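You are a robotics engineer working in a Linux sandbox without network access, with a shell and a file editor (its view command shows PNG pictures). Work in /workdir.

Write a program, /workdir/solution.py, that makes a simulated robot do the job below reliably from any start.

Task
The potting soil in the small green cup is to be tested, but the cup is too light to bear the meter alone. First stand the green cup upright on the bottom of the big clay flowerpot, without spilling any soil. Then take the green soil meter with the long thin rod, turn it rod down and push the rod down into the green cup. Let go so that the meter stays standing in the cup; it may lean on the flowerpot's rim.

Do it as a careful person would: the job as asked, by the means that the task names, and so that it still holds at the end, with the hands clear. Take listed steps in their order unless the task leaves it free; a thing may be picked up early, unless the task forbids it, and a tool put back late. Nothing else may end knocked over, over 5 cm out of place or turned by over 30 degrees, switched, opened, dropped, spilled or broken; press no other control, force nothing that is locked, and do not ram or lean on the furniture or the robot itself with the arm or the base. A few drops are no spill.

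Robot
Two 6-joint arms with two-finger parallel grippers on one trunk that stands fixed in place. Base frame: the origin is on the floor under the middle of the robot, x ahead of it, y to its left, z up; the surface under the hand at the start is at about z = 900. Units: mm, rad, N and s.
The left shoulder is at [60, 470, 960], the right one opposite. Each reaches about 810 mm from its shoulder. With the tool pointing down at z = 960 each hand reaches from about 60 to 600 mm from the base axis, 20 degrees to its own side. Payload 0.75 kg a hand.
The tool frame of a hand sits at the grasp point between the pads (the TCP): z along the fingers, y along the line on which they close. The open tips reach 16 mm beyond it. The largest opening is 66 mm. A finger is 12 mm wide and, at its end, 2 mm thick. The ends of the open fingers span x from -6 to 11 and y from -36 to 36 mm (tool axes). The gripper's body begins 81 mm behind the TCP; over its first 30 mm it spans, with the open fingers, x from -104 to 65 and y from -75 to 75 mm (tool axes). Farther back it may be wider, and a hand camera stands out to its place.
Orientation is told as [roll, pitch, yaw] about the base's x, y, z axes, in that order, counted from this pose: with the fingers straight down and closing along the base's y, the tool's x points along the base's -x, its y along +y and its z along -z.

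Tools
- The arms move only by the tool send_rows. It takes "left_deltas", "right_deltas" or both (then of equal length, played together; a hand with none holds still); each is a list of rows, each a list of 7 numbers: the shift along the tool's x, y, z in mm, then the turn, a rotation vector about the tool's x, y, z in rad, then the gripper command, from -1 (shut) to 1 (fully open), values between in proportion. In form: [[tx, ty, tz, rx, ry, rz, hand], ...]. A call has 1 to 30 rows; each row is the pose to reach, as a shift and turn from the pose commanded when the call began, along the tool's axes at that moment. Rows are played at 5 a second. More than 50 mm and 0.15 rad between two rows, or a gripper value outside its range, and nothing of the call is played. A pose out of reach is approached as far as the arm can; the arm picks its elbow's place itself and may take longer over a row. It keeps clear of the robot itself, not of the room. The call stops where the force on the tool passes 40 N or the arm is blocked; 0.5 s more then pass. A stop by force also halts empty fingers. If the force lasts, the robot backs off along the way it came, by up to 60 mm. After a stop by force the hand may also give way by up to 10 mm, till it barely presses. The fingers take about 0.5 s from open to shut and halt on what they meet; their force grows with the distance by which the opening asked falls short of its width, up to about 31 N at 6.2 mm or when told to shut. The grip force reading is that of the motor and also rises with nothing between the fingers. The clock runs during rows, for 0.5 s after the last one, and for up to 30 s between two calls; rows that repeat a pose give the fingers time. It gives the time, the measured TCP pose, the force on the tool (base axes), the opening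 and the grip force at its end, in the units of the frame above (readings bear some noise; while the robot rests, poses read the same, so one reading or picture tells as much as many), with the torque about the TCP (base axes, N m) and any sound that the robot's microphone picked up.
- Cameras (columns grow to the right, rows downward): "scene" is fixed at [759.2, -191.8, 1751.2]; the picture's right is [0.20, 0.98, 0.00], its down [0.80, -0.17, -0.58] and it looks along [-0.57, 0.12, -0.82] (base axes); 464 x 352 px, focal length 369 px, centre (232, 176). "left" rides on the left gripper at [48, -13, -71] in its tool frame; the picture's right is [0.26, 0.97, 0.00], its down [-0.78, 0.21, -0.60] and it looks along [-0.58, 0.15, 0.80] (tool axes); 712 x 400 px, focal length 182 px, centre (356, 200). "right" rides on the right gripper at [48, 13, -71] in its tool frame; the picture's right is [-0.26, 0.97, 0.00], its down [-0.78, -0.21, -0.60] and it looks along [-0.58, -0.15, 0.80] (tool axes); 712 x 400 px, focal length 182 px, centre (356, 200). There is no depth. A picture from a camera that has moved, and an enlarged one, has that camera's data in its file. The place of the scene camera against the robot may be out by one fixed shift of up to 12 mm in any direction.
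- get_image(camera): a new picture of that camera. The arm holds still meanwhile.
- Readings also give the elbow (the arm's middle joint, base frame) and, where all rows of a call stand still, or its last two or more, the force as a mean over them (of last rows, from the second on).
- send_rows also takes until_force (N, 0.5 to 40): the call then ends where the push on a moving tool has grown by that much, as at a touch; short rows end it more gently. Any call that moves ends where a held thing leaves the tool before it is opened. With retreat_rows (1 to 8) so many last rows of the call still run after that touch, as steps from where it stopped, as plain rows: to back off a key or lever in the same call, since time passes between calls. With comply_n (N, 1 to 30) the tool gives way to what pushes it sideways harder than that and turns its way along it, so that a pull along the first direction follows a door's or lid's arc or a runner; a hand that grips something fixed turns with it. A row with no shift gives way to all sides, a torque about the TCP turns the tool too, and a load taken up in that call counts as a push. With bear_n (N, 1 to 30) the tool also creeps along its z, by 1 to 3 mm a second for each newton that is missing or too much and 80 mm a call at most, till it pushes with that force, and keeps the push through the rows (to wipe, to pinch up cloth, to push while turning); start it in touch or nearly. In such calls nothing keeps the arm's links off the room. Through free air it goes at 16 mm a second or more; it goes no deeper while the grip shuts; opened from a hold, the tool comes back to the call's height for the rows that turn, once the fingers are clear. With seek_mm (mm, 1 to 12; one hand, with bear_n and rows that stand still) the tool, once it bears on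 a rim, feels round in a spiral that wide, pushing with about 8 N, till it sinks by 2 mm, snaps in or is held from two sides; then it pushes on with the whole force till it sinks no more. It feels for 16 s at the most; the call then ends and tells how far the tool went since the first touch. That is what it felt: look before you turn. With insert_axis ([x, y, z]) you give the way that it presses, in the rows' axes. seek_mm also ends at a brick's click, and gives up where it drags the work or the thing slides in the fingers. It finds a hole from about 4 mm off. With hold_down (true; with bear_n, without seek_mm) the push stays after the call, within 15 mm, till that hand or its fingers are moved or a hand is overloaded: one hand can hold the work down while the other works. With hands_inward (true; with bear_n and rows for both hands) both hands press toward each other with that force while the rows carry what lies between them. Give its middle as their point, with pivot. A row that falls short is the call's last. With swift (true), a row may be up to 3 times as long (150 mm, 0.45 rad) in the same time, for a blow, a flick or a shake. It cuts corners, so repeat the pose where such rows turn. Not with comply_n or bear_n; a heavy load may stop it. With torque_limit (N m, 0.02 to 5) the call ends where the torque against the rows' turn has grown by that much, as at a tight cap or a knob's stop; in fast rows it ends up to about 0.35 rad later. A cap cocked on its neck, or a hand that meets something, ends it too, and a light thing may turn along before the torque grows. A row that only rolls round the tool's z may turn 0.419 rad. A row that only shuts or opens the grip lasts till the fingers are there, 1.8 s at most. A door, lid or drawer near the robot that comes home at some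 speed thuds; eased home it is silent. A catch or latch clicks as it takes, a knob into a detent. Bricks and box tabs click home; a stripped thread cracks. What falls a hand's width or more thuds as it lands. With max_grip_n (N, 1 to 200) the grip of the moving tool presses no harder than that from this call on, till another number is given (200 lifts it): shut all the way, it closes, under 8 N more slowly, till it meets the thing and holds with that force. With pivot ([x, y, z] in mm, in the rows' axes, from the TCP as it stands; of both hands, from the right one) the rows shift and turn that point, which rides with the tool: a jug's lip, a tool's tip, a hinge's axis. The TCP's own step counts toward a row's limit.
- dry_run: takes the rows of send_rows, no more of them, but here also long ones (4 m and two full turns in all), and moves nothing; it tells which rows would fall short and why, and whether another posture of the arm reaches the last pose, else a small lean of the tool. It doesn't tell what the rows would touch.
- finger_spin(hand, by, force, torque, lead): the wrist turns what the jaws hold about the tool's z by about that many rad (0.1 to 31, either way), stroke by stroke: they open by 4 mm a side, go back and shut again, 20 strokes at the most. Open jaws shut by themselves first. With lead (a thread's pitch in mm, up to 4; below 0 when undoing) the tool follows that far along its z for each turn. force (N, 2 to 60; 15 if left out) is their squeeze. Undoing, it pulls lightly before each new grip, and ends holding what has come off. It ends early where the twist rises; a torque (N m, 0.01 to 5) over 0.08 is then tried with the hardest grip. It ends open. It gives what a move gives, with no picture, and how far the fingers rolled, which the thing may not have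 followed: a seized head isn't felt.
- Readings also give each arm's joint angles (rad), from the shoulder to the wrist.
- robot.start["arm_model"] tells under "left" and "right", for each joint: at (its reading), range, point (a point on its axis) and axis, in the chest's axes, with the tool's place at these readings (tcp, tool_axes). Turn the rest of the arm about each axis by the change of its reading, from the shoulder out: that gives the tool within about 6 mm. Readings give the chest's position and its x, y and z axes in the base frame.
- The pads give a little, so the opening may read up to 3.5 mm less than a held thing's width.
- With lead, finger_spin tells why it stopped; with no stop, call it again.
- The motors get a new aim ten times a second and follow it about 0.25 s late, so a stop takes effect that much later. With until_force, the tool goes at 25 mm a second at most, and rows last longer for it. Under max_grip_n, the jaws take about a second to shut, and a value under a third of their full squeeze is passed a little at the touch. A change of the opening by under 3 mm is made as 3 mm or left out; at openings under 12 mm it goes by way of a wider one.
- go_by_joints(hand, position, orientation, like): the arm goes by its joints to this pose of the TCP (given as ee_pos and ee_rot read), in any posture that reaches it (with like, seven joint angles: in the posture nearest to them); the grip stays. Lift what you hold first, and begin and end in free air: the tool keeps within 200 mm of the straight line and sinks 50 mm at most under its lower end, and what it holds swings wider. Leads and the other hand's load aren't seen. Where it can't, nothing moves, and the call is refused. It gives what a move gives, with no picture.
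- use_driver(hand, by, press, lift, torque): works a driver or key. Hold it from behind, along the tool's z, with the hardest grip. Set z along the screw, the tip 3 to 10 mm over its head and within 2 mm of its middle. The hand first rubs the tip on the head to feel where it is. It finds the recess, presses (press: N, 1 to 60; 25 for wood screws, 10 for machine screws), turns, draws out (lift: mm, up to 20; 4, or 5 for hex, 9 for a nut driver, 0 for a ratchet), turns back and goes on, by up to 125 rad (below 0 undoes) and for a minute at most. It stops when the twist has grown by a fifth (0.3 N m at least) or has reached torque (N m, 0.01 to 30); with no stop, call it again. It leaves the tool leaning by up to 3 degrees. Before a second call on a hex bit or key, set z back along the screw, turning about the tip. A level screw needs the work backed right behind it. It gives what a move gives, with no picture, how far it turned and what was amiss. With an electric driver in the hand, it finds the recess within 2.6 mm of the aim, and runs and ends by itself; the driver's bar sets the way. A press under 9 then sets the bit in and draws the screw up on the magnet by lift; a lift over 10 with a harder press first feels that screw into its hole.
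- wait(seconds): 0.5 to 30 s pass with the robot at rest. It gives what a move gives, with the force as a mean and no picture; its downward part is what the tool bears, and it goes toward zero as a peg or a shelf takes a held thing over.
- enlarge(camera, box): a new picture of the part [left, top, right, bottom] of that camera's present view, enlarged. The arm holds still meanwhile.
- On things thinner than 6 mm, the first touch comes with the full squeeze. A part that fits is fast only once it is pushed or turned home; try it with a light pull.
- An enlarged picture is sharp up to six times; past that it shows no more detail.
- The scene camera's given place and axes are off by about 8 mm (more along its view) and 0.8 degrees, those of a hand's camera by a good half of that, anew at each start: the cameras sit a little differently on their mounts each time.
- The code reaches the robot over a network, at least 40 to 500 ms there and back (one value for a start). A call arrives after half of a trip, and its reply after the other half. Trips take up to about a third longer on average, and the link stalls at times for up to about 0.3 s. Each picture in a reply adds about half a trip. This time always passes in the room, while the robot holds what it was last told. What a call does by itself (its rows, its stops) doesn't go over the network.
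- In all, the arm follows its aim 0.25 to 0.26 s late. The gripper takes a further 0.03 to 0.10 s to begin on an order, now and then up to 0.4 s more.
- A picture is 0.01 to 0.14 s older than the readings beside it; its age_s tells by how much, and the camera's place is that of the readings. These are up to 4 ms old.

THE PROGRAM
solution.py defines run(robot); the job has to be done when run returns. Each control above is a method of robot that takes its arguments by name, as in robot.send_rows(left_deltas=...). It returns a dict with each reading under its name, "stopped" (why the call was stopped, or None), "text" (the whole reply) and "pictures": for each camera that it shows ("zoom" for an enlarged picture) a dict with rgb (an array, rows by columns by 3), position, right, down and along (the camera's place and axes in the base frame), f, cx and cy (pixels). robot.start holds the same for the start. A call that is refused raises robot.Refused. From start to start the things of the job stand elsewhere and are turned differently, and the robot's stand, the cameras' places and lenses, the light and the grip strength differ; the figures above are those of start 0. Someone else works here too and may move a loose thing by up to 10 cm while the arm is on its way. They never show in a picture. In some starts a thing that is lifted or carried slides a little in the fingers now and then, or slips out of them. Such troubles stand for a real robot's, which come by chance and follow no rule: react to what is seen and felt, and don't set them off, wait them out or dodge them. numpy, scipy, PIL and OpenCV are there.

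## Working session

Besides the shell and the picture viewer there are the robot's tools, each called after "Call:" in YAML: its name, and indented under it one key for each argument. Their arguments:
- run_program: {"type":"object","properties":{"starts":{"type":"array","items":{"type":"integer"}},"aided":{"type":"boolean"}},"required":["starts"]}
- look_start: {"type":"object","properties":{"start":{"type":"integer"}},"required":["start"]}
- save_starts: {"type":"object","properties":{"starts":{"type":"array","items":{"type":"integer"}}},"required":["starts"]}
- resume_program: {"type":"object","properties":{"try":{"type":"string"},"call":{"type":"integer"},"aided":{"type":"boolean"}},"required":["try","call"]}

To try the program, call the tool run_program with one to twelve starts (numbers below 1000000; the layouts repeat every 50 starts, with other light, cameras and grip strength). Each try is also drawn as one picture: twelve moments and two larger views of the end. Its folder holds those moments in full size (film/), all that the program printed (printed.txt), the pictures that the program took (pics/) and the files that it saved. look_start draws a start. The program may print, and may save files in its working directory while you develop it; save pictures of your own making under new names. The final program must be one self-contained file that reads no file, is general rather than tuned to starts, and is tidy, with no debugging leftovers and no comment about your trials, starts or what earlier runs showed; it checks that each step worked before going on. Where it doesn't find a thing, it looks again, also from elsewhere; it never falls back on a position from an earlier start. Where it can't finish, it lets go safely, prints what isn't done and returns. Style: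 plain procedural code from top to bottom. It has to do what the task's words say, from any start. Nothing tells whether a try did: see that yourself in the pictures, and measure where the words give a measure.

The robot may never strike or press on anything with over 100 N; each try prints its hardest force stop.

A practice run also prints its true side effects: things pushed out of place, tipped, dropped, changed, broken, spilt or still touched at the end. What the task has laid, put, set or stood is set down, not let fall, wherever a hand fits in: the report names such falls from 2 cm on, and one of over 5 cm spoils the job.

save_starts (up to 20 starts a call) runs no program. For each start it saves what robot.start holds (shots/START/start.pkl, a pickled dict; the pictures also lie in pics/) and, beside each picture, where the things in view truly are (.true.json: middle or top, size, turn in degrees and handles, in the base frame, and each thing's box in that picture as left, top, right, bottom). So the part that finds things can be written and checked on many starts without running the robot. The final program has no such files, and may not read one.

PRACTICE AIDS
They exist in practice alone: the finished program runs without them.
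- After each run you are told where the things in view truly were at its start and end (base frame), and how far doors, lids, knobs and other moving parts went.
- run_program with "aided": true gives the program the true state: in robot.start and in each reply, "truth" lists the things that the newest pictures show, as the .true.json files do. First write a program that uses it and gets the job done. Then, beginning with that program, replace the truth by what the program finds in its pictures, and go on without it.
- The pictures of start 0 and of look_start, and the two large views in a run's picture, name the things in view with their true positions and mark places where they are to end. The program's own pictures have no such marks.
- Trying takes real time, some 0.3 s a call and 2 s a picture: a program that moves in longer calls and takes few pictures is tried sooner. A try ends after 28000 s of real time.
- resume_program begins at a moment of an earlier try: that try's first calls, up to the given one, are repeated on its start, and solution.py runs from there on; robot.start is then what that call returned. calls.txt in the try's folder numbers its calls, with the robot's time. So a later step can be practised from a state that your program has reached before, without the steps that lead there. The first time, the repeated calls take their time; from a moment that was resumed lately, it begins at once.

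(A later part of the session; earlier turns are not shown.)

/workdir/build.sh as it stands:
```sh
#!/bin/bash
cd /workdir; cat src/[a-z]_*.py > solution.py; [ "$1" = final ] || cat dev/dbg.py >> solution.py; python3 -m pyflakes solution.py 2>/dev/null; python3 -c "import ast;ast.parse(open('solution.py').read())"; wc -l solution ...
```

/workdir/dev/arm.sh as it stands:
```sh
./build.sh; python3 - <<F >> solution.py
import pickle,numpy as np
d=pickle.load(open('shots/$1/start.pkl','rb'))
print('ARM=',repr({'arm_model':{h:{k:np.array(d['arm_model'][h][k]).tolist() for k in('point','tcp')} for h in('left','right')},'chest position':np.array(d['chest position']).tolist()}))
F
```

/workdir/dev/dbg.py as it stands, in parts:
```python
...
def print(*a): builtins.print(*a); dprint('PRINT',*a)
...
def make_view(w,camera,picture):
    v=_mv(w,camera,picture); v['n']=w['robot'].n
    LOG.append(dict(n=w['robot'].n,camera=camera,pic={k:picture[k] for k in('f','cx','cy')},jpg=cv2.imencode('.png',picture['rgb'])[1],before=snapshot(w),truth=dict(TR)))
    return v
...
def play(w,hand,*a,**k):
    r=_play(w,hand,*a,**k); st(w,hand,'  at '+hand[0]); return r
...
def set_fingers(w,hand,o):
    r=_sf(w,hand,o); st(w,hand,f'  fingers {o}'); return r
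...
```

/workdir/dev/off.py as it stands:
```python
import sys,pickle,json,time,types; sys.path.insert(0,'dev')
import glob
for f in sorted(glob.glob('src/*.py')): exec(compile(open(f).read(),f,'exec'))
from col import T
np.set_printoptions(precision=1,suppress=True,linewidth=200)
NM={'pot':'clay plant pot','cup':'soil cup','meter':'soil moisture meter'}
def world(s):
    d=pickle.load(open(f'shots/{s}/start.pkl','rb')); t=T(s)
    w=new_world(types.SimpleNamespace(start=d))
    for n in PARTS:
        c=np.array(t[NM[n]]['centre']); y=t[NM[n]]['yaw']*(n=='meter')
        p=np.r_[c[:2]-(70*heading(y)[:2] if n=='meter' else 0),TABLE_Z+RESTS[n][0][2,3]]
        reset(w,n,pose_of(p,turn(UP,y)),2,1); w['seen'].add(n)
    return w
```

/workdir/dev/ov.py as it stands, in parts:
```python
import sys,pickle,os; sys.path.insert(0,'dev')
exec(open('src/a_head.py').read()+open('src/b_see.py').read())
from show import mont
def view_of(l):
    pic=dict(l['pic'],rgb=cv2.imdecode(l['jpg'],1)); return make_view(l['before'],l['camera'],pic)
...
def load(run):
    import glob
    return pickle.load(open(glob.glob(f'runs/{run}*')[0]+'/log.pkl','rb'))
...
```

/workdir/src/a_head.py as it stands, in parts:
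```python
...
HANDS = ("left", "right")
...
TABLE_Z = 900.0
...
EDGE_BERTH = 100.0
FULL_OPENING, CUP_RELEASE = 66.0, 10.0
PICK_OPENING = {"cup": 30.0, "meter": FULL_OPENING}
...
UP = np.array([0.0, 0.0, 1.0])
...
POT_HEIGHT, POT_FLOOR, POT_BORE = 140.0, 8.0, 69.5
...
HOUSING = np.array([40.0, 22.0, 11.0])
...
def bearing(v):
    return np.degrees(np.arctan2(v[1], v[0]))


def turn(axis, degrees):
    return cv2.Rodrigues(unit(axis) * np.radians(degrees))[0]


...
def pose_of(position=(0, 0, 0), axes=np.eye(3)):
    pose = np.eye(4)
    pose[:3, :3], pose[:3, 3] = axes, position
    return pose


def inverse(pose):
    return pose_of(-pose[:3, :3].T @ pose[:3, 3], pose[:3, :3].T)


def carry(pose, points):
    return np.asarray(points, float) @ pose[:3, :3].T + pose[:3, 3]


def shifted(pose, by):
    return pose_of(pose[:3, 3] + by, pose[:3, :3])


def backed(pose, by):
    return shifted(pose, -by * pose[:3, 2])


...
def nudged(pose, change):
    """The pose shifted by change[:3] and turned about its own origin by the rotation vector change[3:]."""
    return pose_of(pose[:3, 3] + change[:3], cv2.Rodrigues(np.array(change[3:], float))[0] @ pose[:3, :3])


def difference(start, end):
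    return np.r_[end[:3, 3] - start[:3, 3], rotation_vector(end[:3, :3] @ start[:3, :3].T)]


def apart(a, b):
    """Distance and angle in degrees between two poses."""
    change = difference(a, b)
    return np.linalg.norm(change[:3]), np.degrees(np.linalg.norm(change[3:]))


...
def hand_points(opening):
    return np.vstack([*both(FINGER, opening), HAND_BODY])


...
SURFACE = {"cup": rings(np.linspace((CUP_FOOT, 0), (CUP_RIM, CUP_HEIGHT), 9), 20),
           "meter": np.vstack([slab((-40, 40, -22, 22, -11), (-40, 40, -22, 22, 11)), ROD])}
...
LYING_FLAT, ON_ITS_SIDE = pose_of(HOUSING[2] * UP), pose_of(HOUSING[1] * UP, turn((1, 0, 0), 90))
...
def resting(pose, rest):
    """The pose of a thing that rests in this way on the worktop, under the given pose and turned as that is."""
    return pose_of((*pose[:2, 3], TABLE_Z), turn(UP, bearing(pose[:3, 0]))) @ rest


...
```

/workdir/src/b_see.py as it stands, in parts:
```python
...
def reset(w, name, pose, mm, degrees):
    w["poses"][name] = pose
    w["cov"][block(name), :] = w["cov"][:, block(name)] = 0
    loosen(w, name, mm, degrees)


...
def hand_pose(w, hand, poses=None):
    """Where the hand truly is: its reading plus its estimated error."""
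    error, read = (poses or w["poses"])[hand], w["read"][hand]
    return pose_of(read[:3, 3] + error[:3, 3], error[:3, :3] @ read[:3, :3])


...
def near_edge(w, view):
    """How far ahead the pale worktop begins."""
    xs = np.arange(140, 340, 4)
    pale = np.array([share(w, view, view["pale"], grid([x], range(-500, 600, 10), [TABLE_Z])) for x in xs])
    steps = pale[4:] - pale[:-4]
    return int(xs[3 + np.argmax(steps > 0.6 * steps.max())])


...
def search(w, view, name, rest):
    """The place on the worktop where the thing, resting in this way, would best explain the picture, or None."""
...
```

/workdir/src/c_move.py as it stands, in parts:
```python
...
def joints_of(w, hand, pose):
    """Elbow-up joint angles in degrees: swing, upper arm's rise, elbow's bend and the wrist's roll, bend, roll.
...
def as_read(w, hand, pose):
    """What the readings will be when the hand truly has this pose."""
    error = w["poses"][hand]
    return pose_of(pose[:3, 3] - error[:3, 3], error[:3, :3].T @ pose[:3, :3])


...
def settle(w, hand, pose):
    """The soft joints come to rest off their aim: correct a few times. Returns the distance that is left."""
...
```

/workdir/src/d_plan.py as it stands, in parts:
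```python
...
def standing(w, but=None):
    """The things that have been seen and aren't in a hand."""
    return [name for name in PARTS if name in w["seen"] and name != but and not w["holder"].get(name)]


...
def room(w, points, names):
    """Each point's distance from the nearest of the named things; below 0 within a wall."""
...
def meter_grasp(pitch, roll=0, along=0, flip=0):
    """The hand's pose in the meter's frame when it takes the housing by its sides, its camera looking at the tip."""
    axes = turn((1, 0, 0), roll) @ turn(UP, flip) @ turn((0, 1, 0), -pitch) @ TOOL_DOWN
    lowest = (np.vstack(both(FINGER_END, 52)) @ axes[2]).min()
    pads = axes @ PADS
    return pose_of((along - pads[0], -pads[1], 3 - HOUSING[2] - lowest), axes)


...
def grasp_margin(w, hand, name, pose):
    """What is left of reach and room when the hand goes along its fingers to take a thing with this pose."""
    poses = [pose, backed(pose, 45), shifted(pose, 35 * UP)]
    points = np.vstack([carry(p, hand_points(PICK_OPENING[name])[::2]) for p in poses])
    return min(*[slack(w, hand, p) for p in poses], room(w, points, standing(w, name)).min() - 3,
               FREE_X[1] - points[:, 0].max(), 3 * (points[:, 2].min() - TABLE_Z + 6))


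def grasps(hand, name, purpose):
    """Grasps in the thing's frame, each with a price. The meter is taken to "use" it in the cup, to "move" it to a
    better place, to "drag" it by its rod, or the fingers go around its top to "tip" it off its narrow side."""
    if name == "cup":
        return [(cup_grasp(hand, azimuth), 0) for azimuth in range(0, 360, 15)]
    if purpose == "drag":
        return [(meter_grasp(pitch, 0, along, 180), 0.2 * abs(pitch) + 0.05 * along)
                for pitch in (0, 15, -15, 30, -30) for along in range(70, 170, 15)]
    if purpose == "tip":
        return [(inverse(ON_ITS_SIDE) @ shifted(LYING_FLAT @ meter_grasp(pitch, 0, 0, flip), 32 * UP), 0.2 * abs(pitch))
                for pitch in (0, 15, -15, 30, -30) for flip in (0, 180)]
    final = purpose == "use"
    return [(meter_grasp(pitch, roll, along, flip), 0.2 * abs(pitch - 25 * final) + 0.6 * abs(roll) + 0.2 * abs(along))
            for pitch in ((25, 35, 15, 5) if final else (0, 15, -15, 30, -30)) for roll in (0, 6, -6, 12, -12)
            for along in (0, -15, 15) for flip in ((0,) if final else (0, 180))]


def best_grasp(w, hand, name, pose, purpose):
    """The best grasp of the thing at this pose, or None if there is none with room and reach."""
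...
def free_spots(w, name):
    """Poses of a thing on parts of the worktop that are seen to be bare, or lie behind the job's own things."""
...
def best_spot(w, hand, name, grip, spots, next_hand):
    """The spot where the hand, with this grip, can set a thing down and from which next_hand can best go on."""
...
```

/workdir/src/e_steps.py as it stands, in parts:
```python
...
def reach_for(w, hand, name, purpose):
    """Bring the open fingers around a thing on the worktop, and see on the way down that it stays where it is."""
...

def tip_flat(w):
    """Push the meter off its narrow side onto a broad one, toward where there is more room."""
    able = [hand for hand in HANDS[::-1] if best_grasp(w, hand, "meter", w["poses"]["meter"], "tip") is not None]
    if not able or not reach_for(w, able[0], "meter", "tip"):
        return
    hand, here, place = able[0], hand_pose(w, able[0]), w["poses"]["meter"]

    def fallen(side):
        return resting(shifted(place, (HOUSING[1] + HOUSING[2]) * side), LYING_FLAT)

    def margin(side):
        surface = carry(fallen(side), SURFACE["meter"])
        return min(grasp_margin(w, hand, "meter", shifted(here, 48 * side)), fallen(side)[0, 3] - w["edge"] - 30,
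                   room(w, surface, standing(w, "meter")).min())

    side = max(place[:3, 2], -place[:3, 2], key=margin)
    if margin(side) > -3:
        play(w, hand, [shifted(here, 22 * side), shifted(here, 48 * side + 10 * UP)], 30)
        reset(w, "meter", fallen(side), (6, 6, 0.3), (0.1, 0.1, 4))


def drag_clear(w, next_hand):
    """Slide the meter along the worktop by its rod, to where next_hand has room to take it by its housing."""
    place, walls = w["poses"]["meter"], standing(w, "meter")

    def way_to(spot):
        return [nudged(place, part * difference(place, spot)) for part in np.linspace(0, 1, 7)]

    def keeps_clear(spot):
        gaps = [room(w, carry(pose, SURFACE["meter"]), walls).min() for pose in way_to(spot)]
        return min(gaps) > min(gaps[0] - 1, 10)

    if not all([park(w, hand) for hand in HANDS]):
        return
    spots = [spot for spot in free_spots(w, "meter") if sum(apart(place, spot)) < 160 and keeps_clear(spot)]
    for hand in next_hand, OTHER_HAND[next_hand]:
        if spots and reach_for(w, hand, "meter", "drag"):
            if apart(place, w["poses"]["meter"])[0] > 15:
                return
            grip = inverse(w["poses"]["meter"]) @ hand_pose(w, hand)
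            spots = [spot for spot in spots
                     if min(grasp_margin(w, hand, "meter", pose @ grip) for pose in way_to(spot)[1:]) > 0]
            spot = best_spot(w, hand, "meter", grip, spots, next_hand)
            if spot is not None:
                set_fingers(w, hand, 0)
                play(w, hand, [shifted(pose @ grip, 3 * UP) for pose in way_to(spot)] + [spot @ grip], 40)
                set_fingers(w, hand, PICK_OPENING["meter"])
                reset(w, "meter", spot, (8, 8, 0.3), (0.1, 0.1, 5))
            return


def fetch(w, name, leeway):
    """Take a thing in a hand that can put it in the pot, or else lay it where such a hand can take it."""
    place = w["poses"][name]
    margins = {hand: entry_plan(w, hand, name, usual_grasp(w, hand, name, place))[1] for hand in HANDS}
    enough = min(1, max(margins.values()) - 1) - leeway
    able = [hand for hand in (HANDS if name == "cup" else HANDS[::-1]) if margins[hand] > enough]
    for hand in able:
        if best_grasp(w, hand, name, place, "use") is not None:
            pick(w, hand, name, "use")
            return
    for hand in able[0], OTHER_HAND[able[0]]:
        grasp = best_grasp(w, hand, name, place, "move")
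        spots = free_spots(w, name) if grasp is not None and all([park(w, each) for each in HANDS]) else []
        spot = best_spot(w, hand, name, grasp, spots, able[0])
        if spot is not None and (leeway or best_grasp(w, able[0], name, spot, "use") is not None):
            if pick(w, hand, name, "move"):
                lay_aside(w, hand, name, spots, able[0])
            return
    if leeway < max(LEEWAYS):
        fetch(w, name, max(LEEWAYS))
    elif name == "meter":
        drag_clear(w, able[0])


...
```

```bash
cd /workdir && grep -n "==" runs/033_start942/dbg.txt | grep -v "travel\|rise\|entry_plan" | cut -c1-60 | head -24; awk '/reach_for right meter tip -> True/{c++} c==1{print; if(++k>8) exit}' runs/033_start942/dbg.txt | cut -c1-170;  grep -B4 -m1 "reach_for right meter tip -> True" runs/033_start942/dbg.txt | cut -c1-200; grep "scene track ok  meter" runs/033_start942/dbg.txt | cut -c1-70 | tail -12
```

```text
16:[12 t148] == find meter -> True
18:[13 t148] == find pot -> True
20:[14 t148] == cup_in_pot  -> yes
22:[15 t148] == find pot -> True
24:[16 t148] == cup_in_pot  -> yes
27:[16 t148] == meter_in_cup  -> False
30:[17 t148] == find meter -> True
36:[19 t158] == hover right meter tip -> yes
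44:[24 t166] == settle right -> 0.3247321590944923
45:[24 t166] == reach_for right meter tip -> True
47:[25 t169] == tip_flat  -> None
52:[27 t172] == find pot -> True
54:[28 t172] == cup_in_pot  -> yes
57:[28 t172] == meter_in_cup  -> False
61:[29 t172] == find meter -> True
67:[31 t176] == hover right meter tip -> yes
75:[36 t184] == settle right -> 0.8211046002373507
76:[36 t184] == reach_for right meter tip -> True
78:[37 t188] == tip_flat  -> None
83:[39 t191] == find pot -> True
85:[40 t191] == cup_in_pot  -> yes
88:[40 t191] == meter_in_cup  -> False
92:[41 t191] == find meter -> True
98:[43 t194] == hover right meter tip -> yes
[24 t166] == reach_for right meter tip -> True
[25]   at r [ 306.3 -334.4  955.9] F [-12.7  -4.4  -4.7] w 66.0 q [ 24  87 109   2  70 -74]
[25 t169] == tip_flat  -> None
[25 t169] == rise left -> True
[26]   at r [ 310.  -333.4 1072.1] F [ 1.   0.3 -8.5] w 66.0 q [ 24  89  88   2  94 -74]
[26 t172] == rise right -> True
   [27] scene track ok pot [293.6  31.5 969.9] tilt 0.1
[27 t172] == find pot -> True
   [28] scene track ok cup [297.5  26.6 950.7] tilt 0.1
   [23] right track ok meter [ 248.7 -281.2  922.1] tilt 90.0 tip [ 222.7 -174.3  922.1] err [-15.5   8.4   1.2] [-1.7 -1.7  5.6]
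   [23] right track ok meter [ 245.4 -282.   911. ] tilt 90.0 tip [ 220.1 -174.9  911. ] err [-14.7   7.9   1.4] [-1.  -2.2  5.6]
[24]   at r [ 264.1 -345.1  951.1] F [1.3 0.4 7.2] w 66.0 q [ 26  95 117   2  68 -73]
[24 t166] == settle right -> 0.3247321590944923
[24 t166] == reach_for right meter tip -> True
```

```bash
cd /workdir && python3 - <<'E'
p='src/e_steps.py'; s=open(p).read()
old=s[s.index('def tip_flat('):s.index('def drag_clear(')]
new='''def tip_flat(w):
    """Take the meter, which rests on a narrow side, by its top and tip it onto a broad side where there is room."""
    able = [hand for hand in HANDS[::-1] if best_grasp(w, hand, "meter", w["poses"]["meter"], "tip") is not None]
    if not able or not reach_for(w, able[0], "meter", "tip"):
        return
    hand, here, place = able[0], hand_pose(w, able[0]), w["poses"]["meter"]

    def tipped(pose, side, degrees):
        edge = place[:3, 3] + HOUSING[2] * side - HOUSING[1] * UP
        return pose_of(edge, turn(np.cross(UP, side), degrees)) @ shifted(pose, -edge)

    def margin(side):
        flat = tipped(place, side, 90)
        return min(grasp_margin(w, hand, "meter", tipped(here, side, 42)), flat[0, 3] - w["edge"] - 30,
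                   room(w, carry(flat, SURFACE["meter"]), standing(w, "meter")).min())

    side = max(place[:3, 2], -place[:3, 2], key=margin)
    if margin(side) > -3:
        set_fingers(w, hand, 0)
        play(w, hand, [shifted(tipped(here, side, degrees), 3 * UP) for degrees in (0, 14, 28, 42)], 60)
        set_fingers(w, hand, PICK_OPENING["meter"])
        play(w, hand, [backed(hand_pose(w, hand), 40)], 40)
        reset(w, "meter", resting(tipped(place, side, 90), LYING_FLAT), (8, 8, 0.3), (0.1, 0.1, 5))


'''
open(p,'w').write(s.replace(old,new))
p='src/d_plan.py'; s=open(p).read(); s=s.replace('32 * UP), 0.2','27 * UP), 0.2').replace('''to "drag" it by its rod, or the fingers go around its top to "tip" it off its narrow side."""''','''to "drag" it by its rod, or to "tip" it off its narrow side."""'''); open(p,'w').write(s)
E
bash dev/arm.sh 942
```

```text
1452 solution.py
```

Call:
resume_program:
  try: "031_start942"
  call: 81

```text
start 942: the program ran to its end; ended at 248 s after 68 calls; force stops 0; side effects: none; picture: runs/034_start942/film.png
truly, at the start (base frame, mm): soil cup middle [348.0, 301.0, 943.0], turned -52.0 degrees; clay pot top [319.0, 22.0, 908.0], turned 163.0 degrees; soil moisture meter middle [274.0, -227.0, 911.0], turned 101.0 degrees; soil cup top [348.0, 301.0, 904.0], turned -52.0 degrees; clay plant pot middle [319.0, 22.0, 970.0], turned 163.0 degrees; orange half middle [570.0, -20.0, 918.0], turned -90.0 degrees; orange half middle [570.0, 65.0, 918.0], turned -90.0 degrees; orange half middle [570.0, 150.0, 918.0], turned -90.0 degrees; lemon half middle [660.0, 65.0, 914.0], turned -90.0 degrees; lemon half middle [660.0, 150.0, 914.0], turned -90.0 degrees
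truly, at the end (base frame, mm): soil cup middle [324.0, 15.0, 951.0], turned -23.0 degrees; soil moisture meter middle [332.0, -18.0, 1014.0], turned 112.0 degrees; coffee mill crank middle [640.0, -568.0, 1109.0], turned to -0.0 degrees (shut 0.0, open 360.0); vacuum release key middle [605.0, 550.0, 1017.0], slid to -0.0 (shut 0.0, open 3.0); vacuum pump knob middle [620.0, 590.0, 1077.0], slid to -0.0 (shut 0.0, open 30.0); vacuum jar lid middle [616.0, 591.0, 1011.0], turned to 0.0 degrees (shut 0.0, open 100.0); coffee mill drawer middle [615.0, -510.0, 931.0], slid to 0.0 (shut 0.0, open 75.0); hand coffee mill middle [640.0, -510.0, 986.0], turned -90.0 degrees; vacuum storage jar middle [626.0, 590.0, 951.0], turned -90.0 degrees; citrus press ram middle [700.0, 330.0, 1191.0], slid to 0.0 (shut 0.0, open 90.0); washed lettuce heart middle [618.0, -689.0, 921.0], turned -90.0 degrees; nut cracker lever middle [694.0, -260.0, 1152.0], turned to 0.1 degrees (shut 0.0, open 90.0); sponge middle [500.0, -800.0, 916.0]
truly, parts that move: vacuum release key slides from 0 (shut) to 3 (open) mm: -0 at the start, -0 to -0 on the way, -0 at the end; vacuum pump knob slides from 0 (shut) to 30 (open) mm: -0 at the start, -0 to -0 on the way, -0 at the end; vacuum jar lid turns from 0 (shut) to 100 (open) degrees: 0 at the start, 0 to 0 on the way, 0 at the end; nut cracker lever turns from 0 (shut) to 90 (open) degrees: 0.1 at the start, 0.1 to 0.1 on the way, 0.1 at the end; nut cracker ram slides from 0 (shut) to 47 (open) mm: 0.1 at the start, 0.1 to 0.1 on the way, 0.1 at the end; citrus press ram slides from 0 (shut) to 90 (open) mm: 0 at the start, 0 to 0 on the way, 0 at the end; citrus press lever turns from 0 (shut) to 95 (open) degrees: 0 at the start, 0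 to 0 on the way, 0 at the end; coffee mill drawer slides from 0 (shut) to 75 (open) mm: 0 at the start, 0 to 0 on the way, 0 at the end
Done: the cup stands in the flowerpot, and the meter stands in the cup
```

Call:
resume_program:
  try: "031_start918"
  call: 77

```text
start 918: the program ran to its end; ended at 169 s after 61 calls; force stops 0; side effects: none; picture: runs/035_start918/film.png
truly, at the start (base frame, mm): soil cup middle [309.0, 246.0, 943.0], turned -162.0 degrees; clay pot top [350.0, 60.0, 908.0], turned -90.0 degrees; soil moisture meter middle [347.0, -97.0, 911.0], turned -15.0 degrees; soil cup top [309.0, 246.0, 904.0], turned -162.0 degrees; clay plant pot middle [350.0, 60.0, 970.0], turned -90.0 degrees; orange half middle [570.0, 30.0, 918.0], turned -90.0 degrees; orange half middle [570.0, 115.0, 918.0], turned -90.0 degrees; orange half middle [570.0, 200.0, 918.0], turned -90.0 degrees; citrus press ram middle [700.0, 380.0, 1191.0], slid to 0.0 (shut 0.0, open 90.0); lemon half middle [660.0, 115.0, 914.0], turned -90.0 degrees; nut cracker ram middle [700.0, -180.0, 1035.0], slid to 0.1 (shut 0.0, open 47.0); lever nut cracker middle [650.0, -180.0, 985.0], turned -90.0 degrees; nut cracker lever middle [694.0, -210.0, 1152.0], turned to 0.1 degrees (shut 0.0, open 90.0)
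truly, at the end (base frame, mm): soil cup middle [351.0, 52.0, 951.0], turned -136.0 degrees; soil moisture meter middle [441.0, -45.0, 911.0], turned -10.0 degrees; coffee mill crank middle [640.0, -518.0, 1109.0], turned to -0.0 degrees (shut 0.0, open 360.0); vacuum release key middle [605.0, 600.0, 1017.0], slid to -0.0 (shut 0.0, open 3.0); vacuum pump knob middle [620.0, 640.0, 1077.0], slid to -0.0 (shut 0.0, open 30.0); coffee mill drawer middle [615.0, -460.0, 931.0], slid to 0.0 (shut 0.0, open 75.0); vacuum jar lid middle [616.0, 641.0, 1011.0], turned to 0.0 degrees (shut 0.0, open 100.0); hand coffee mill middle [640.0, -460.0, 986.0], turned -90.0 degrees; sponge middle [500.0, -750.0, 916.0]; washed lettuce heart middle [618.0, -639.0, 921.0], turned -90.0 degrees; vacuum storage jar middle [626.0, 640.0, 951.0], turned -90.0 degrees; orange half middle [570.0, 200.0, 918.0], turned -90.0 degrees
truly, parts that move: citrus press ram slides from 0 (shut) to 90 (open) mm: 0 at the start, 0 to 0 on the way, 0 at the end; nut cracker ram slides from 0 (shut) to 47 (open) mm: 0.1 at the start, 0.1 to 0.1 on the way, 0.1 at the end; nut cracker lever turns from 0 (shut) to 90 (open) degrees: 0.1 at the start, 0.1 to 0.1 on the way, 0.1 at the end; coffee mill drawer slides from 0 (shut) to 75 (open) mm: 0 at the start, 0 to 0 on the way, 0 at the end; vacuum pump knob slides from 0 (shut) to 30 (open) mm: -0 at the start, -0 to -0 on the way, -0 at the end; vacuum jar lid turns from 0 (shut) to 100 (open) degrees: 0 at the start, 0 to 0 on the way, 0 at the end; vacuum release key slides from 0 (shut) to 3 (open) mm: -0 at the start, -0 to -0 on the way, -0 at the end; coffee mill crank turns from 0 (shut) to 360 (open) degrees: -0 at the start, -0 to -0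 on the way, -0 at the end
Not done: the cup is in the flowerpot, but the meter wasn't seen to stand in it
```

```bash
cd /workdir && grep "==" runs/034_start942/dbg.txt | grep -v "travel\|rise\|entry_plan\|cup_in\|find" | cut -c1-60 | head -8; grep "==" runs/035_start918/dbg.txt | grep -v "travel\|rise\|entry_plan\|cup_in\|find" | cut -c1-60 | head -6; cat > dev/t20.py <<'E'
exec(open('dev/off.py').read())
import ov
L=pickle.load(open('runs/035_start918/log.pkl','rb'))
l=[l for l in L if l['camera']=='scene' and l['pic']['f']<600][-1]; w=l['before']; v=ov.view_of(l)
scene_view=lambda w:v
place=w['poses']['meter']; print('edge',w['edge'],place[:3,3],bearing(place[:3,0]),w['poses']['pot'][:3,3])
sp=free_spots(w,'meter'); near=[s for s in sp if sum(apart(place,s))<160]; print(len(sp),len(near))
for h in HANDS:
    print(h,sorted([(round(float(grasp_margin(w,h,'meter',place@g)),1),int(g[0,3]),int(np.degrees(np.arcsin(g[0,2])))) for g,_ in grasps(h,'meter','drag')])[-4:])
g=meter_grasp(0,0,115,180); p=place@g; print(joints_of(w,'right',as_read(w,'right',p)),joints_of(w,'right',as_read(w,'right',place@meter_grasp(0,0,115,0))))
E
python3 dev/t20.py
```

```text
[16 t148] == meter_in_cup  -> False
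[19 t158] == hover right meter tip -> yes
[24 t166] == settle right -> 0.6079470806491151
[24 t166] == reach_for right meter tip -> True
[28 t176] == tip_flat  -> None
[31 t180] == meter_in_cup  -> False
[34 t184] == rod_confirmed  -> True
[34 t184] == hover right meter use -> yes
[15 t134] == meter_in_cup  -> False
[17 t134] == hover right meter drag -> None
[17 t134] == reach_for right meter drag -> False
[17 t134] == hover left meter drag -> None
[17 t134] == reach_for left meter drag -> False
[17 t134] == drag_clear right -> None
edge 224 [361.6 -14.8 910.4] -10.365024129247677 [340.2  77.7 899.4]
477 39
left [(-7.6, 76, 29), (-7.2, 121, 29), (-7.0, 91, 29), (-6.8, 106, 29)]
right [(-6.2, 93, 14), (-5.6, 81, 0), (-5.6, 151, 29), (-4.7, 108, 14)]
(array([  45.3,   14.5,    0. ,    1.8,  104.4, -120.1]), np.float64(-0.5558794193020731)) (array([ 44.7,  14.4,   0. ,   1.8, 104.3,  59.3]), np.float64(-4.968793295587375))
```

```bash
cd /workdir && python3 - <<'E'
p='src/d_plan.py'; s=open(p).read()
a='''        return [(meter_grasp(pitch, 0, along, 180), 0.2 * abs(pitch) + 0.05 * along)
                for pitch in (0, 15, -15, 30, -30) for along in range(70, 170, 15)]
'''
b='''        return [(meter_grasp(pitch, roll, along, 180), 0.1 * abs(pitch) + 0.2 * abs(roll) + 0.05 * along)
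                for pitch in (0, 15, -15, 30, -30) for roll in (0, 12, -12, 24, -24) for along in range(70, 160, 20)]
'''
assert a in s; open(p,'w').write(s.replace(a,b))
p='src/e_steps.py'; s=open(p).read()
old=s[s.index('def drag_clear('):s.index('def fetch(')]
new='''def drag_clear(w, next_hand):
    """Slide the meter along the worktop by its rod, to where next_hand has room to take it by its housing."""
    place = w["poses"]["meter"]
    able = [hand for hand in HANDS[::-1] if best_grasp(w, hand, "meter", place, "drag") is not None]
    if not able or not all([park(w, hand) for hand in HANDS]):
        return
    hand, spots = able[0], free_spots(w, "meter")
    if not reach_for(w, hand, "meter", "drag"):
        return
    here, place = hand_pose(w, hand), w["poses"]["meter"]
    grip = inverse(place) @ here

    def way_to(spot):
        return [nudged(place, part * difference(place, spot)) for part in np.linspace(0, 1, 7)]

    def keeps_clear(way):
        gaps = [room(w, carry(pose, SURFACE["meter"]), standing(w, "meter")).min() for pose in way]
        return min(gaps) > min(gaps[0] - 1, 10) and all(grasp_margin(w, hand, "meter", p @ grip) > 0 for p in way[1:])

    spots = [spot for spot in spots if sum(apart(place, spot)) < 160 and keeps_clear(way_to(spot))]
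    spot = best_spot(w, hand, "meter", grip, spots, next_hand)
    if spot is not None:
        # Narrowed fingers can go lower than open ones if the hand is tilted.
        lower_by = carry(here, hand_points(ROD_OPENING))[:, 2].min() - TABLE_Z - 1
        set_fingers(w, hand, ROD_OPENING)
        settle(w, hand, shifted(here, -lower_by * UP))
        set_fingers(w, hand, 0)
        play(w, hand, [shifted(pose @ grip, (2 - lower_by) * UP) for pose in way_to(spot)], 40)
        set_fingers(w, hand, ROD_OPENING)
        play(w, hand, [backed(hand_pose(w, hand), 30)], 40)
        reset(w, "meter", spot, (8, 8, 0.3), (0.1, 0.1, 5))


'''
open(p,'w').write(s.replace(old,new))
p='src/a_head.py'; s=open(p).read(); s=s.replace('FULL_OPENING, CUP_RELEASE = 66.0, 10.0','FULL_OPENING, ROD_OPENING, CUP_RELEASE = 66.0, 20.0, 10.0'); open(p,'w').write(s)
E
cat > dev/t21.py <<'E'
exec(open('dev/off.py').read())
cases=pickle.load(open('dev/tight.pkl','rb')); cases.append((2018,pose_of((372,-33,911),turn(UP,-10))))
park=lambda w,h:True; set_fingers=lambda *a:0; settle=lambda *a:0; play=lambda *a:0
scene_view=lambda w:make_view(w,'scene',w['robot'].start['pictures']['scene'])
def reach_for(w,h,n,pp):
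    g=best_grasp(w,h,n,w['poses'][n],pp); w['read'][h]=w['poses'][n]@g; print(h[0],'margin %.0f'%grasp_margin(w,h,n,w['read'][h]),g[:3,2]*57,int(g[0,3]),end=' '); return True
for s,p in cases:
    w=world(s); w['poses']['cup']=pose_of(w['poses']['pot'][:3,3]+POT_FLOOR*UP); w['edge']=near_edge(w,scene_view(w))
    w['poses']['meter']=p; t=time.time(); print(s,end=' '); drag_clear(w,'right'); q=w['poses']['meter']
    print('->',np.round(apart(p,q)),[best_grasp(w,'right','meter',q,k) is not None for k in('use','move')],'%.1fs'%(time.time()-t))
E
python3 dev/t21.py; bash dev/arm.sh 918
```

```text
2013 r margin 15 [-14.8   0.  -55.1] 88 -> [0. 0.] [False, False] 0.5s
2018 r margin 22 [  0.   11.9 -55.8] 106 -> [136.  12.] [True, True] 0.5s
2018 r margin 21 [  0.   11.9 -55.8] 106 -> [136.  12.] [True, True] 0.5s
2018 r margin 21 [  0.   11.9 -55.8] 106 -> [127.  20.] [True, True] 0.5s
2018 r margin 22 [  0.   11.9 -55.8] 146 -> [108.  40.] [True, True] 0.4s
2031 r margin 16 [-28.5   0.  -49.4] 71 -> [139.  16.] [True, True] 0.5s
2032 r margin 12 [  0.   23.2 -52.1] 106 -> [115.  12.] [True, True] 0.4s
2032 r margin 17 [ 14.8  22.4 -50.3] 63 -> [121.  10.] [True, True] 0.5s
2032 r margin 16 [  0.   23.2 -52.1] 66 -> [100.  10.] [True, True] 0.5s
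2032 r margin 18 [  0.   23.2 -52.1] 86 -> [106.  16.] [True, True] 0.4s
2032 r margin 15 [  0.   23.2 -52.1] 126 -> [111.  13.] [True, True] 0.4s
2032 -> [0. 0.] [False, False] 0.2s
2035 -> [0. 0.] [False, False] 0.2s
2035 r margin 11 [ 14.8 -22.4 -50.3] 63 -> [90.  1.] [True, True] 0.4s
2039 r margin 24 [-28.5   0.  -49.4] 71 -> [143.  14.] [True, True] 0.4s
2018 r margin 16 [  0.   23.2 -52.1] 66 -> [87. 50.] [True, True] 0.4s
1455 solution.py
```

Call:
resume_program:
  try: "031_start918"
  call: 77

```text
start 918: the program ran to its end; ended at 383 s after 170 calls; force stops 0; side effects: none; picture: runs/036_start918/film.png
truly, at the start (base frame, mm): soil cup middle [309.0, 246.0, 943.0], turned -162.0 degrees; clay pot top [350.0, 60.0, 908.0], turned -90.0 degrees; soil moisture meter middle [347.0, -97.0, 911.0], turned -15.0 degrees; soil cup top [309.0, 246.0, 904.0], turned -162.0 degrees; clay plant pot middle [350.0, 60.0, 970.0], turned -90.0 degrees; orange half middle [570.0, 30.0, 918.0], turned -90.0 degrees; orange half middle [570.0, 115.0, 918.0], turned -90.0 degrees; orange half middle [570.0, 200.0, 918.0], turned -90.0 degrees; citrus press ram middle [700.0, 380.0, 1191.0], slid to 0.0 (shut 0.0, open 90.0); lemon half middle [660.0, 115.0, 914.0], turned -90.0 degrees; nut cracker ram middle [700.0, -180.0, 1035.0], slid to 0.1 (shut 0.0, open 47.0); lever nut cracker middle [650.0, -180.0, 985.0], turned -90.0 degrees; nut cracker lever middle [694.0, -210.0, 1152.0], turned to 0.1 degrees (shut 0.0, open 90.0)
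truly, at the end (base frame, mm): soil cup middle [351.0, 52.0, 951.0], turned -136.0 degrees; soil moisture meter middle [359.0, 15.0, 1016.0], turned 99.0 degrees; coffee mill crank middle [640.0, -518.0, 1109.0], turned to -0.0 degrees (shut 0.0, open 360.0); vacuum release key middle [605.0, 600.0, 1017.0], slid to -0.0 (shut 0.0, open 3.0); vacuum pump knob middle [620.0, 640.0, 1077.0], slid to -0.0 (shut 0.0, open 30.0); coffee mill drawer middle [615.0, -460.0, 931.0], slid to 0.0 (shut 0.0, open 75.0); vacuum jar lid middle [616.0, 641.0, 1011.0], turned to 0.0 degrees (shut 0.0, open 100.0); hand coffee mill middle [640.0, -460.0, 986.0], turned -90.0 degrees; washed lettuce heart middle [618.0, -639.0, 921.0], turned -90.0 degrees; vacuum storage jar middle [626.0, 640.0, 951.0], turned -90.0 degrees; orange half middle [570.0, 200.0, 918.0], turned -90.0 degrees
truly, parts that move: citrus press ram slides from 0 (shut) to 90 (open) mm: 0 at the start, 0 to 0 on the way, 0 at the end; nut cracker ram slides from 0 (shut) to 47 (open) mm: 0.1 at the start, 0.1 to 0.1 on the way, 0.1 at the end; nut cracker lever turns from 0 (shut) to 90 (open) degrees: 0.1 at the start, 0.1 to 0.1 on the way, 0.1 at the end; vacuum jar lid turns from 0 (shut) to 100 (open) degrees: 0 at the start, 0 to 0 on the way, 0 at the end; vacuum release key slides from 0 (shut) to 3 (open) mm: -0 at the start, -0 to -0 on the way, -0 at the end; vacuum pump knob slides from 0 (shut) to 30 (open) mm: -0 at the start, -0 to -0 on the way, -0 at the end; coffee mill crank turns from 0 (shut) to 360 (open) degrees: -0 at the start, -0 to -0 on the way, -0 at the end; coffee mill drawer slides from 0 (shut) to 75 (open) mm: 0 at the start, 0 to 0 on the way, 0 at the end
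Done: the cup stands in the flowerpot, and the meter stands in the cup
```

```bash
cd /workdir && grep "==\|scene track ok meter" runs/036_start918/dbg.txt | grep -v "travel\|rise\|entry_plan\|cup_in\|find\|settle\|hover\|meter_in" | cut -c1-62 | head -34 | tr '\n' ';' | sed 's/  */ /g'; awk '/reach_for right meter drag -> True/{c++} c==1{print; if(++k>12) exit}' runs/036_start918/dbg.txt | grep -v == | cut -c1-110
```

```text
 [9] scene track ok meter [438.4 -43.9 911. ] tilt 90.0 tip ; [9] scene track ok meter [321. -11.6 922. ] tilt 90.0 tip ; [15] scene track ok meter [431.1 -38.5 907.3] tilt 91.9 tip; [16] scene track ok meter [436.2 -38.7 910.9] tilt 90.0 tip;[28 t155] == reach_for right meter drag -> True;[34 t167] == drag_clear right -> None;[34 t167] == fetch meter -> None;[34 t167] == fetch meter -> None; [37] scene track ok meter [352.2 -85.2 908.4] tilt 90.2 tip; [38] scene track ok meter [354.3 -85.4 911. ] tilt 90.0 tip;[41 t181] == rod_confirmed -> True;[46 t189] == reach_for right meter use -> True;[54 t200] == lift right meter -> False;[54 t200] == pick right meter use -> False;[54 t200] == fetch meter -> None; [58] scene track ok meter [353.7 -90.1 911. ] tilt 90.0 tip;[67 t221] == reach_for right meter move -> True;[73 t229] == lift right meter -> False;[73 t229] == pick right meter move -> False;[73 t229] == fetch meter -> None; [77] scene track ok meter [395.5 -68.4 911. ] tilt 90.0 tip;[88 t253] == reach_for right meter move -> True;[96 t264] == lift right meter -> False;[96 t264] == pick right meter move -> False;[96 t264] == fetch meter -> None; [99] scene track ok meter [400.3 -75.8 910.5] tilt 91.3 tip; [100] scene track ok meter [401.2 -79.3 911. ] tilt 90.0 ti;[110 t287] == reach_for right meter move -> True;[116 t295] == lift right meter ->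 True;[116 t295] == pick right meter move -> True;[125 t309] == press_down right meter -> 0.784602003185114;[127 t315] == set_down right meter -> None;[127 t315] == lay_aside right meter right -> None;[127 t315] == fetch meter -> None;[29]   fingers 20.0 [432.9 -40.  923.4] F [2.5 1.  5.2] w 20.5 q [  43   47   63   20   55 -134]
[30]   at r [433.3 -39.9 922.3] F [ 7.9  5.2 13.2] w 20.6 q [  43   47   64   21   54 -134]
[31]   fingers 0 [433.1 -40.  921.4] F [1.8 0.5 7.1] w 3.7 q [  43   47   64   21   54 -135]
[32]   at r [352.  -90.8 919. ] F [14.3 11.   5.3] w 3.7 q [  44   63   89   27   46 -149]
[33]   fingers 20.0 [350.7 -89.1 921.9] F [ 8.7 10.3  5.2] w 18.7 q [  44   63   90   27   46 -149]
[34]   at r [ 345.9 -103.3  932.2] F [ 9.7  9.8 -5. ] w 19.7 q [  43   65   90   26   51 -149]
[35]   at r [ 345.4 -106.7 1089. ] F [ 1.   1.1 -8.8] w 19.7 q [  43   71   66   20   78 -136]
```

```bash
cd /workdir && python3 - <<'E'
import re
for l in open('runs/036_start918/dbg.txt'):
    m=re.search(r'\[(\d+)',l); n=int(m.group(1)) if m else -1
    if any(a<=n<=b for a,b in((47,52),(68,73),(89,94),(111,116))) and '==' not in l and 'pot' not in l:
        l=re.sub(r' err .*| q .*|meter \[.*inhand|right ',' ',l.strip()); print(re.sub(r'\s+',' ',l)[:100])
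E
```

```text
[47] fingers 0 [283.4 -88.4 920.8] F [-2.4 -6.6 2.5] w 43.0 
[48] in_fingers ok [ 3.6 -0.3 10. ] ax [-51.9 -0.2 24.3] depth 11.2 
[49] at r [303. -90.1 948.3] F [-2.1 -4.2 -7.8] w 43.0 
[50] in_fingers ok [ 3.6 -0.3 9.9] ax [-51.8 -0.2 24.5] depth 11.3 
[51] STOPPED stopped in row 9 ( hand): the held thing left the tool; the commanded pose is now the m
[51] at r [ 304.1 -88.6 1061.3] F [-2.7 -5.5 -4.4] w 0.0 
[52] in_fingers NO meter
[68] fingers 0 [313.2 -69.6 921.9] F [ 1.1 -2.7 7.1] w 45.8 
[69] in_fingers ok [15.3 -0.5 22.2] ax [-49.5 -0. -28.8] depth 6.1 
[70] STOPPED stopped in row 8 ( hand): the held thing left the tool; the commanded pose is now the m
[70] at r [340. -71.1 960.3] F [-7.3 -6.9 -2.7] w 0.0 
[71] in_fingers NO meter
[72] in_fingers NO meter
[73] fingers 66.0 [340.1 -70.7 960.8] F [-5.3 -2.6 -0.8] w 65.8 
[89] fingers 0 [346.6 -58.4 923.1] F [12.4 10. 0.2] w 45.6 
[90] in_fingers ok [13.4 -0.6 21.8] ax [-49.7 0.1 -28.5] depth 5.5 
[91] at r [346.4 -64.7 956.6] F [ 0.2 0.9 -10. ] w 45.6 
[92] in_fingers ok [13.4 -0.6 21.9] ax [-49.8 0. -28.4] depth 5.3 
[93] STOPPED stopped in row 5 ( hand): the held thing left the tool; the commanded pose is now the m
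[93] at r [ 351.5 -70.2 1010.5] F [10.7 7.2 4.3] w 0.0 
[94] in_fingers NO meter
[111] fingers 0 [357.5 -60.6 918.5] F [-0.4 -1. -0.4] w 44.2 
[112] in_fingers ok [17.5 -0.2 18.9] ax [-49.5 0.1 -28.9] depth 10.1 
[113] at r [355.4 -61.5 949.3] F [ 0.3 0.6 -8.8] w 44.2 
[114] in_fingers ok [17.5 -0.2 19. ] ax [-49.5 0.1 -28.9] depth 10.0 
[115] at r [ 353.8 -71.2 1095.3] F [ 0. 0.4 -10.2] w 44.2 
[116] in_fingers ok [17.7 -0.1 19. ] ax [-49.7 -0. -28.5] depth 10.0 
```

```bash
cd /workdir && python3 - <<'E'
import re,glob
rows=[]
for f in sorted(glob.glob('runs/*/dbg.txt')):
    L=open(f).read().split('\n')
    for i,l in enumerate(L):
        m=re.search(r'fingers 0 .* w (4\d\.\d)',l)
        if not m: continue
        d=None;out='kept'
        for k in L[i+1:]:
            if d is None and 'in_fingers ok' in k and 'depth' in k: d=float(re.search(r'depth (-?[\d.]+)',k).group(1))
            if 'left the tool' in k or 'in_fingers NO meter' in k: out='LOST';break
            if re.search(r'fingers [1-9]',k): break
        rows.append((float(m.group(1)),d,out,f[5:-8]))
import collections
for lo,hi in((40,43.6),(43.6,44.6),(44.6,50)):
    r=[x for x in rows if lo<=x[0]<hi]; print(lo,hi,collections.Counter(x[2] for x in r))
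print([x for x in rows if x[0]>=44.6 or x[2]=='LOST'])
E
```

```text
40 43.6 Counter({'kept': 17, 'LOST': 4})
43.6 44.6 Counter({'kept': 2})
44.6 50 Counter({'kept': 3, 'LOST': 2})
[(42.9, 12.3, 'LOST', '015_start1188'), (45.8, 8.3, 'kept', '015_start50'), (43.0, 12.2, 'LOST', '022_start3014'), (45.9, 8.0, 'kept', '022_start4034'), (45.9, 7.8, 'kept', '023_start2033'), (43.1, 12.7, 'LOST', '023_start3000'), (43.0, 11.2, 'LOST', '036_start918'), (45.8, 6.1, 'LOST', '036_start918'), (45.6, 5.5, 'LOST', '036_start918')]
```

```bash
cd /workdir && python3 - <<'E'
p='src/e_steps.py'; s=open(p).read()
a='''    """Take a thing in a hand that can put it in the pot, or else lay it where such a hand can take it."""'''
b='''    """Take a thing in a hand that can put it in the pot, or else bring it to where such a hand can take it."""'''
assert a in s; open(p,'w').write(s.replace(a,b))
E
./build.sh final; awk 'length>120' solution.py; cp solution.py dev/solution_v4.py; md5sum solution.py; grep -c "pickle\|dprint\|open(" solution.py; sed -n '/^def locate/,/^def rod_confirmed/p' solution.py
```

```text
1372 solution.py
46d0e7aeaf457cdd52ac888da267f15a  solution.py
0
def locate(w, view, name):
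    """Update the estimate of a thing on the worktop, which may have been moved since it was last seen."""
    loosen(w, name, (0.7, 0.7, 0), (0, 0, 0.5 * (name == "meter")))
    best, former = supposing(w), w["poses"][name]
    tracked = track(best, view, name)
    most = 1.3 * tracked
    for rest in RESTS[name]:
        if tracked and rests_so(former, rest):
            continue
        trial, place = supposing(w), resting(best["poses"][name], rest) if tracked else search(w, view, name, rest)
        if place is not None:
            hits = try_at(trial, view, name, place, (30, 30, 0.3), (0.1, 0.1, 0.1 + 15 * (name == "meter")))
            if hits > most:
                best, most = trial, 1.3 * hits
    if not most:
        return False
    w.update(best)
    # The meter's housing has the same outline both ways round; only the rod tells its ends apart.
    pose = w["poses"][name]
    if name == "meter" and rod_showing(w, view, turned_round(pose)) > rod_showing(w, view, pose) + 0.12:
        w["poses"][name] = turned_round(pose)
    return True


def rod_confirmed(w, view):
```

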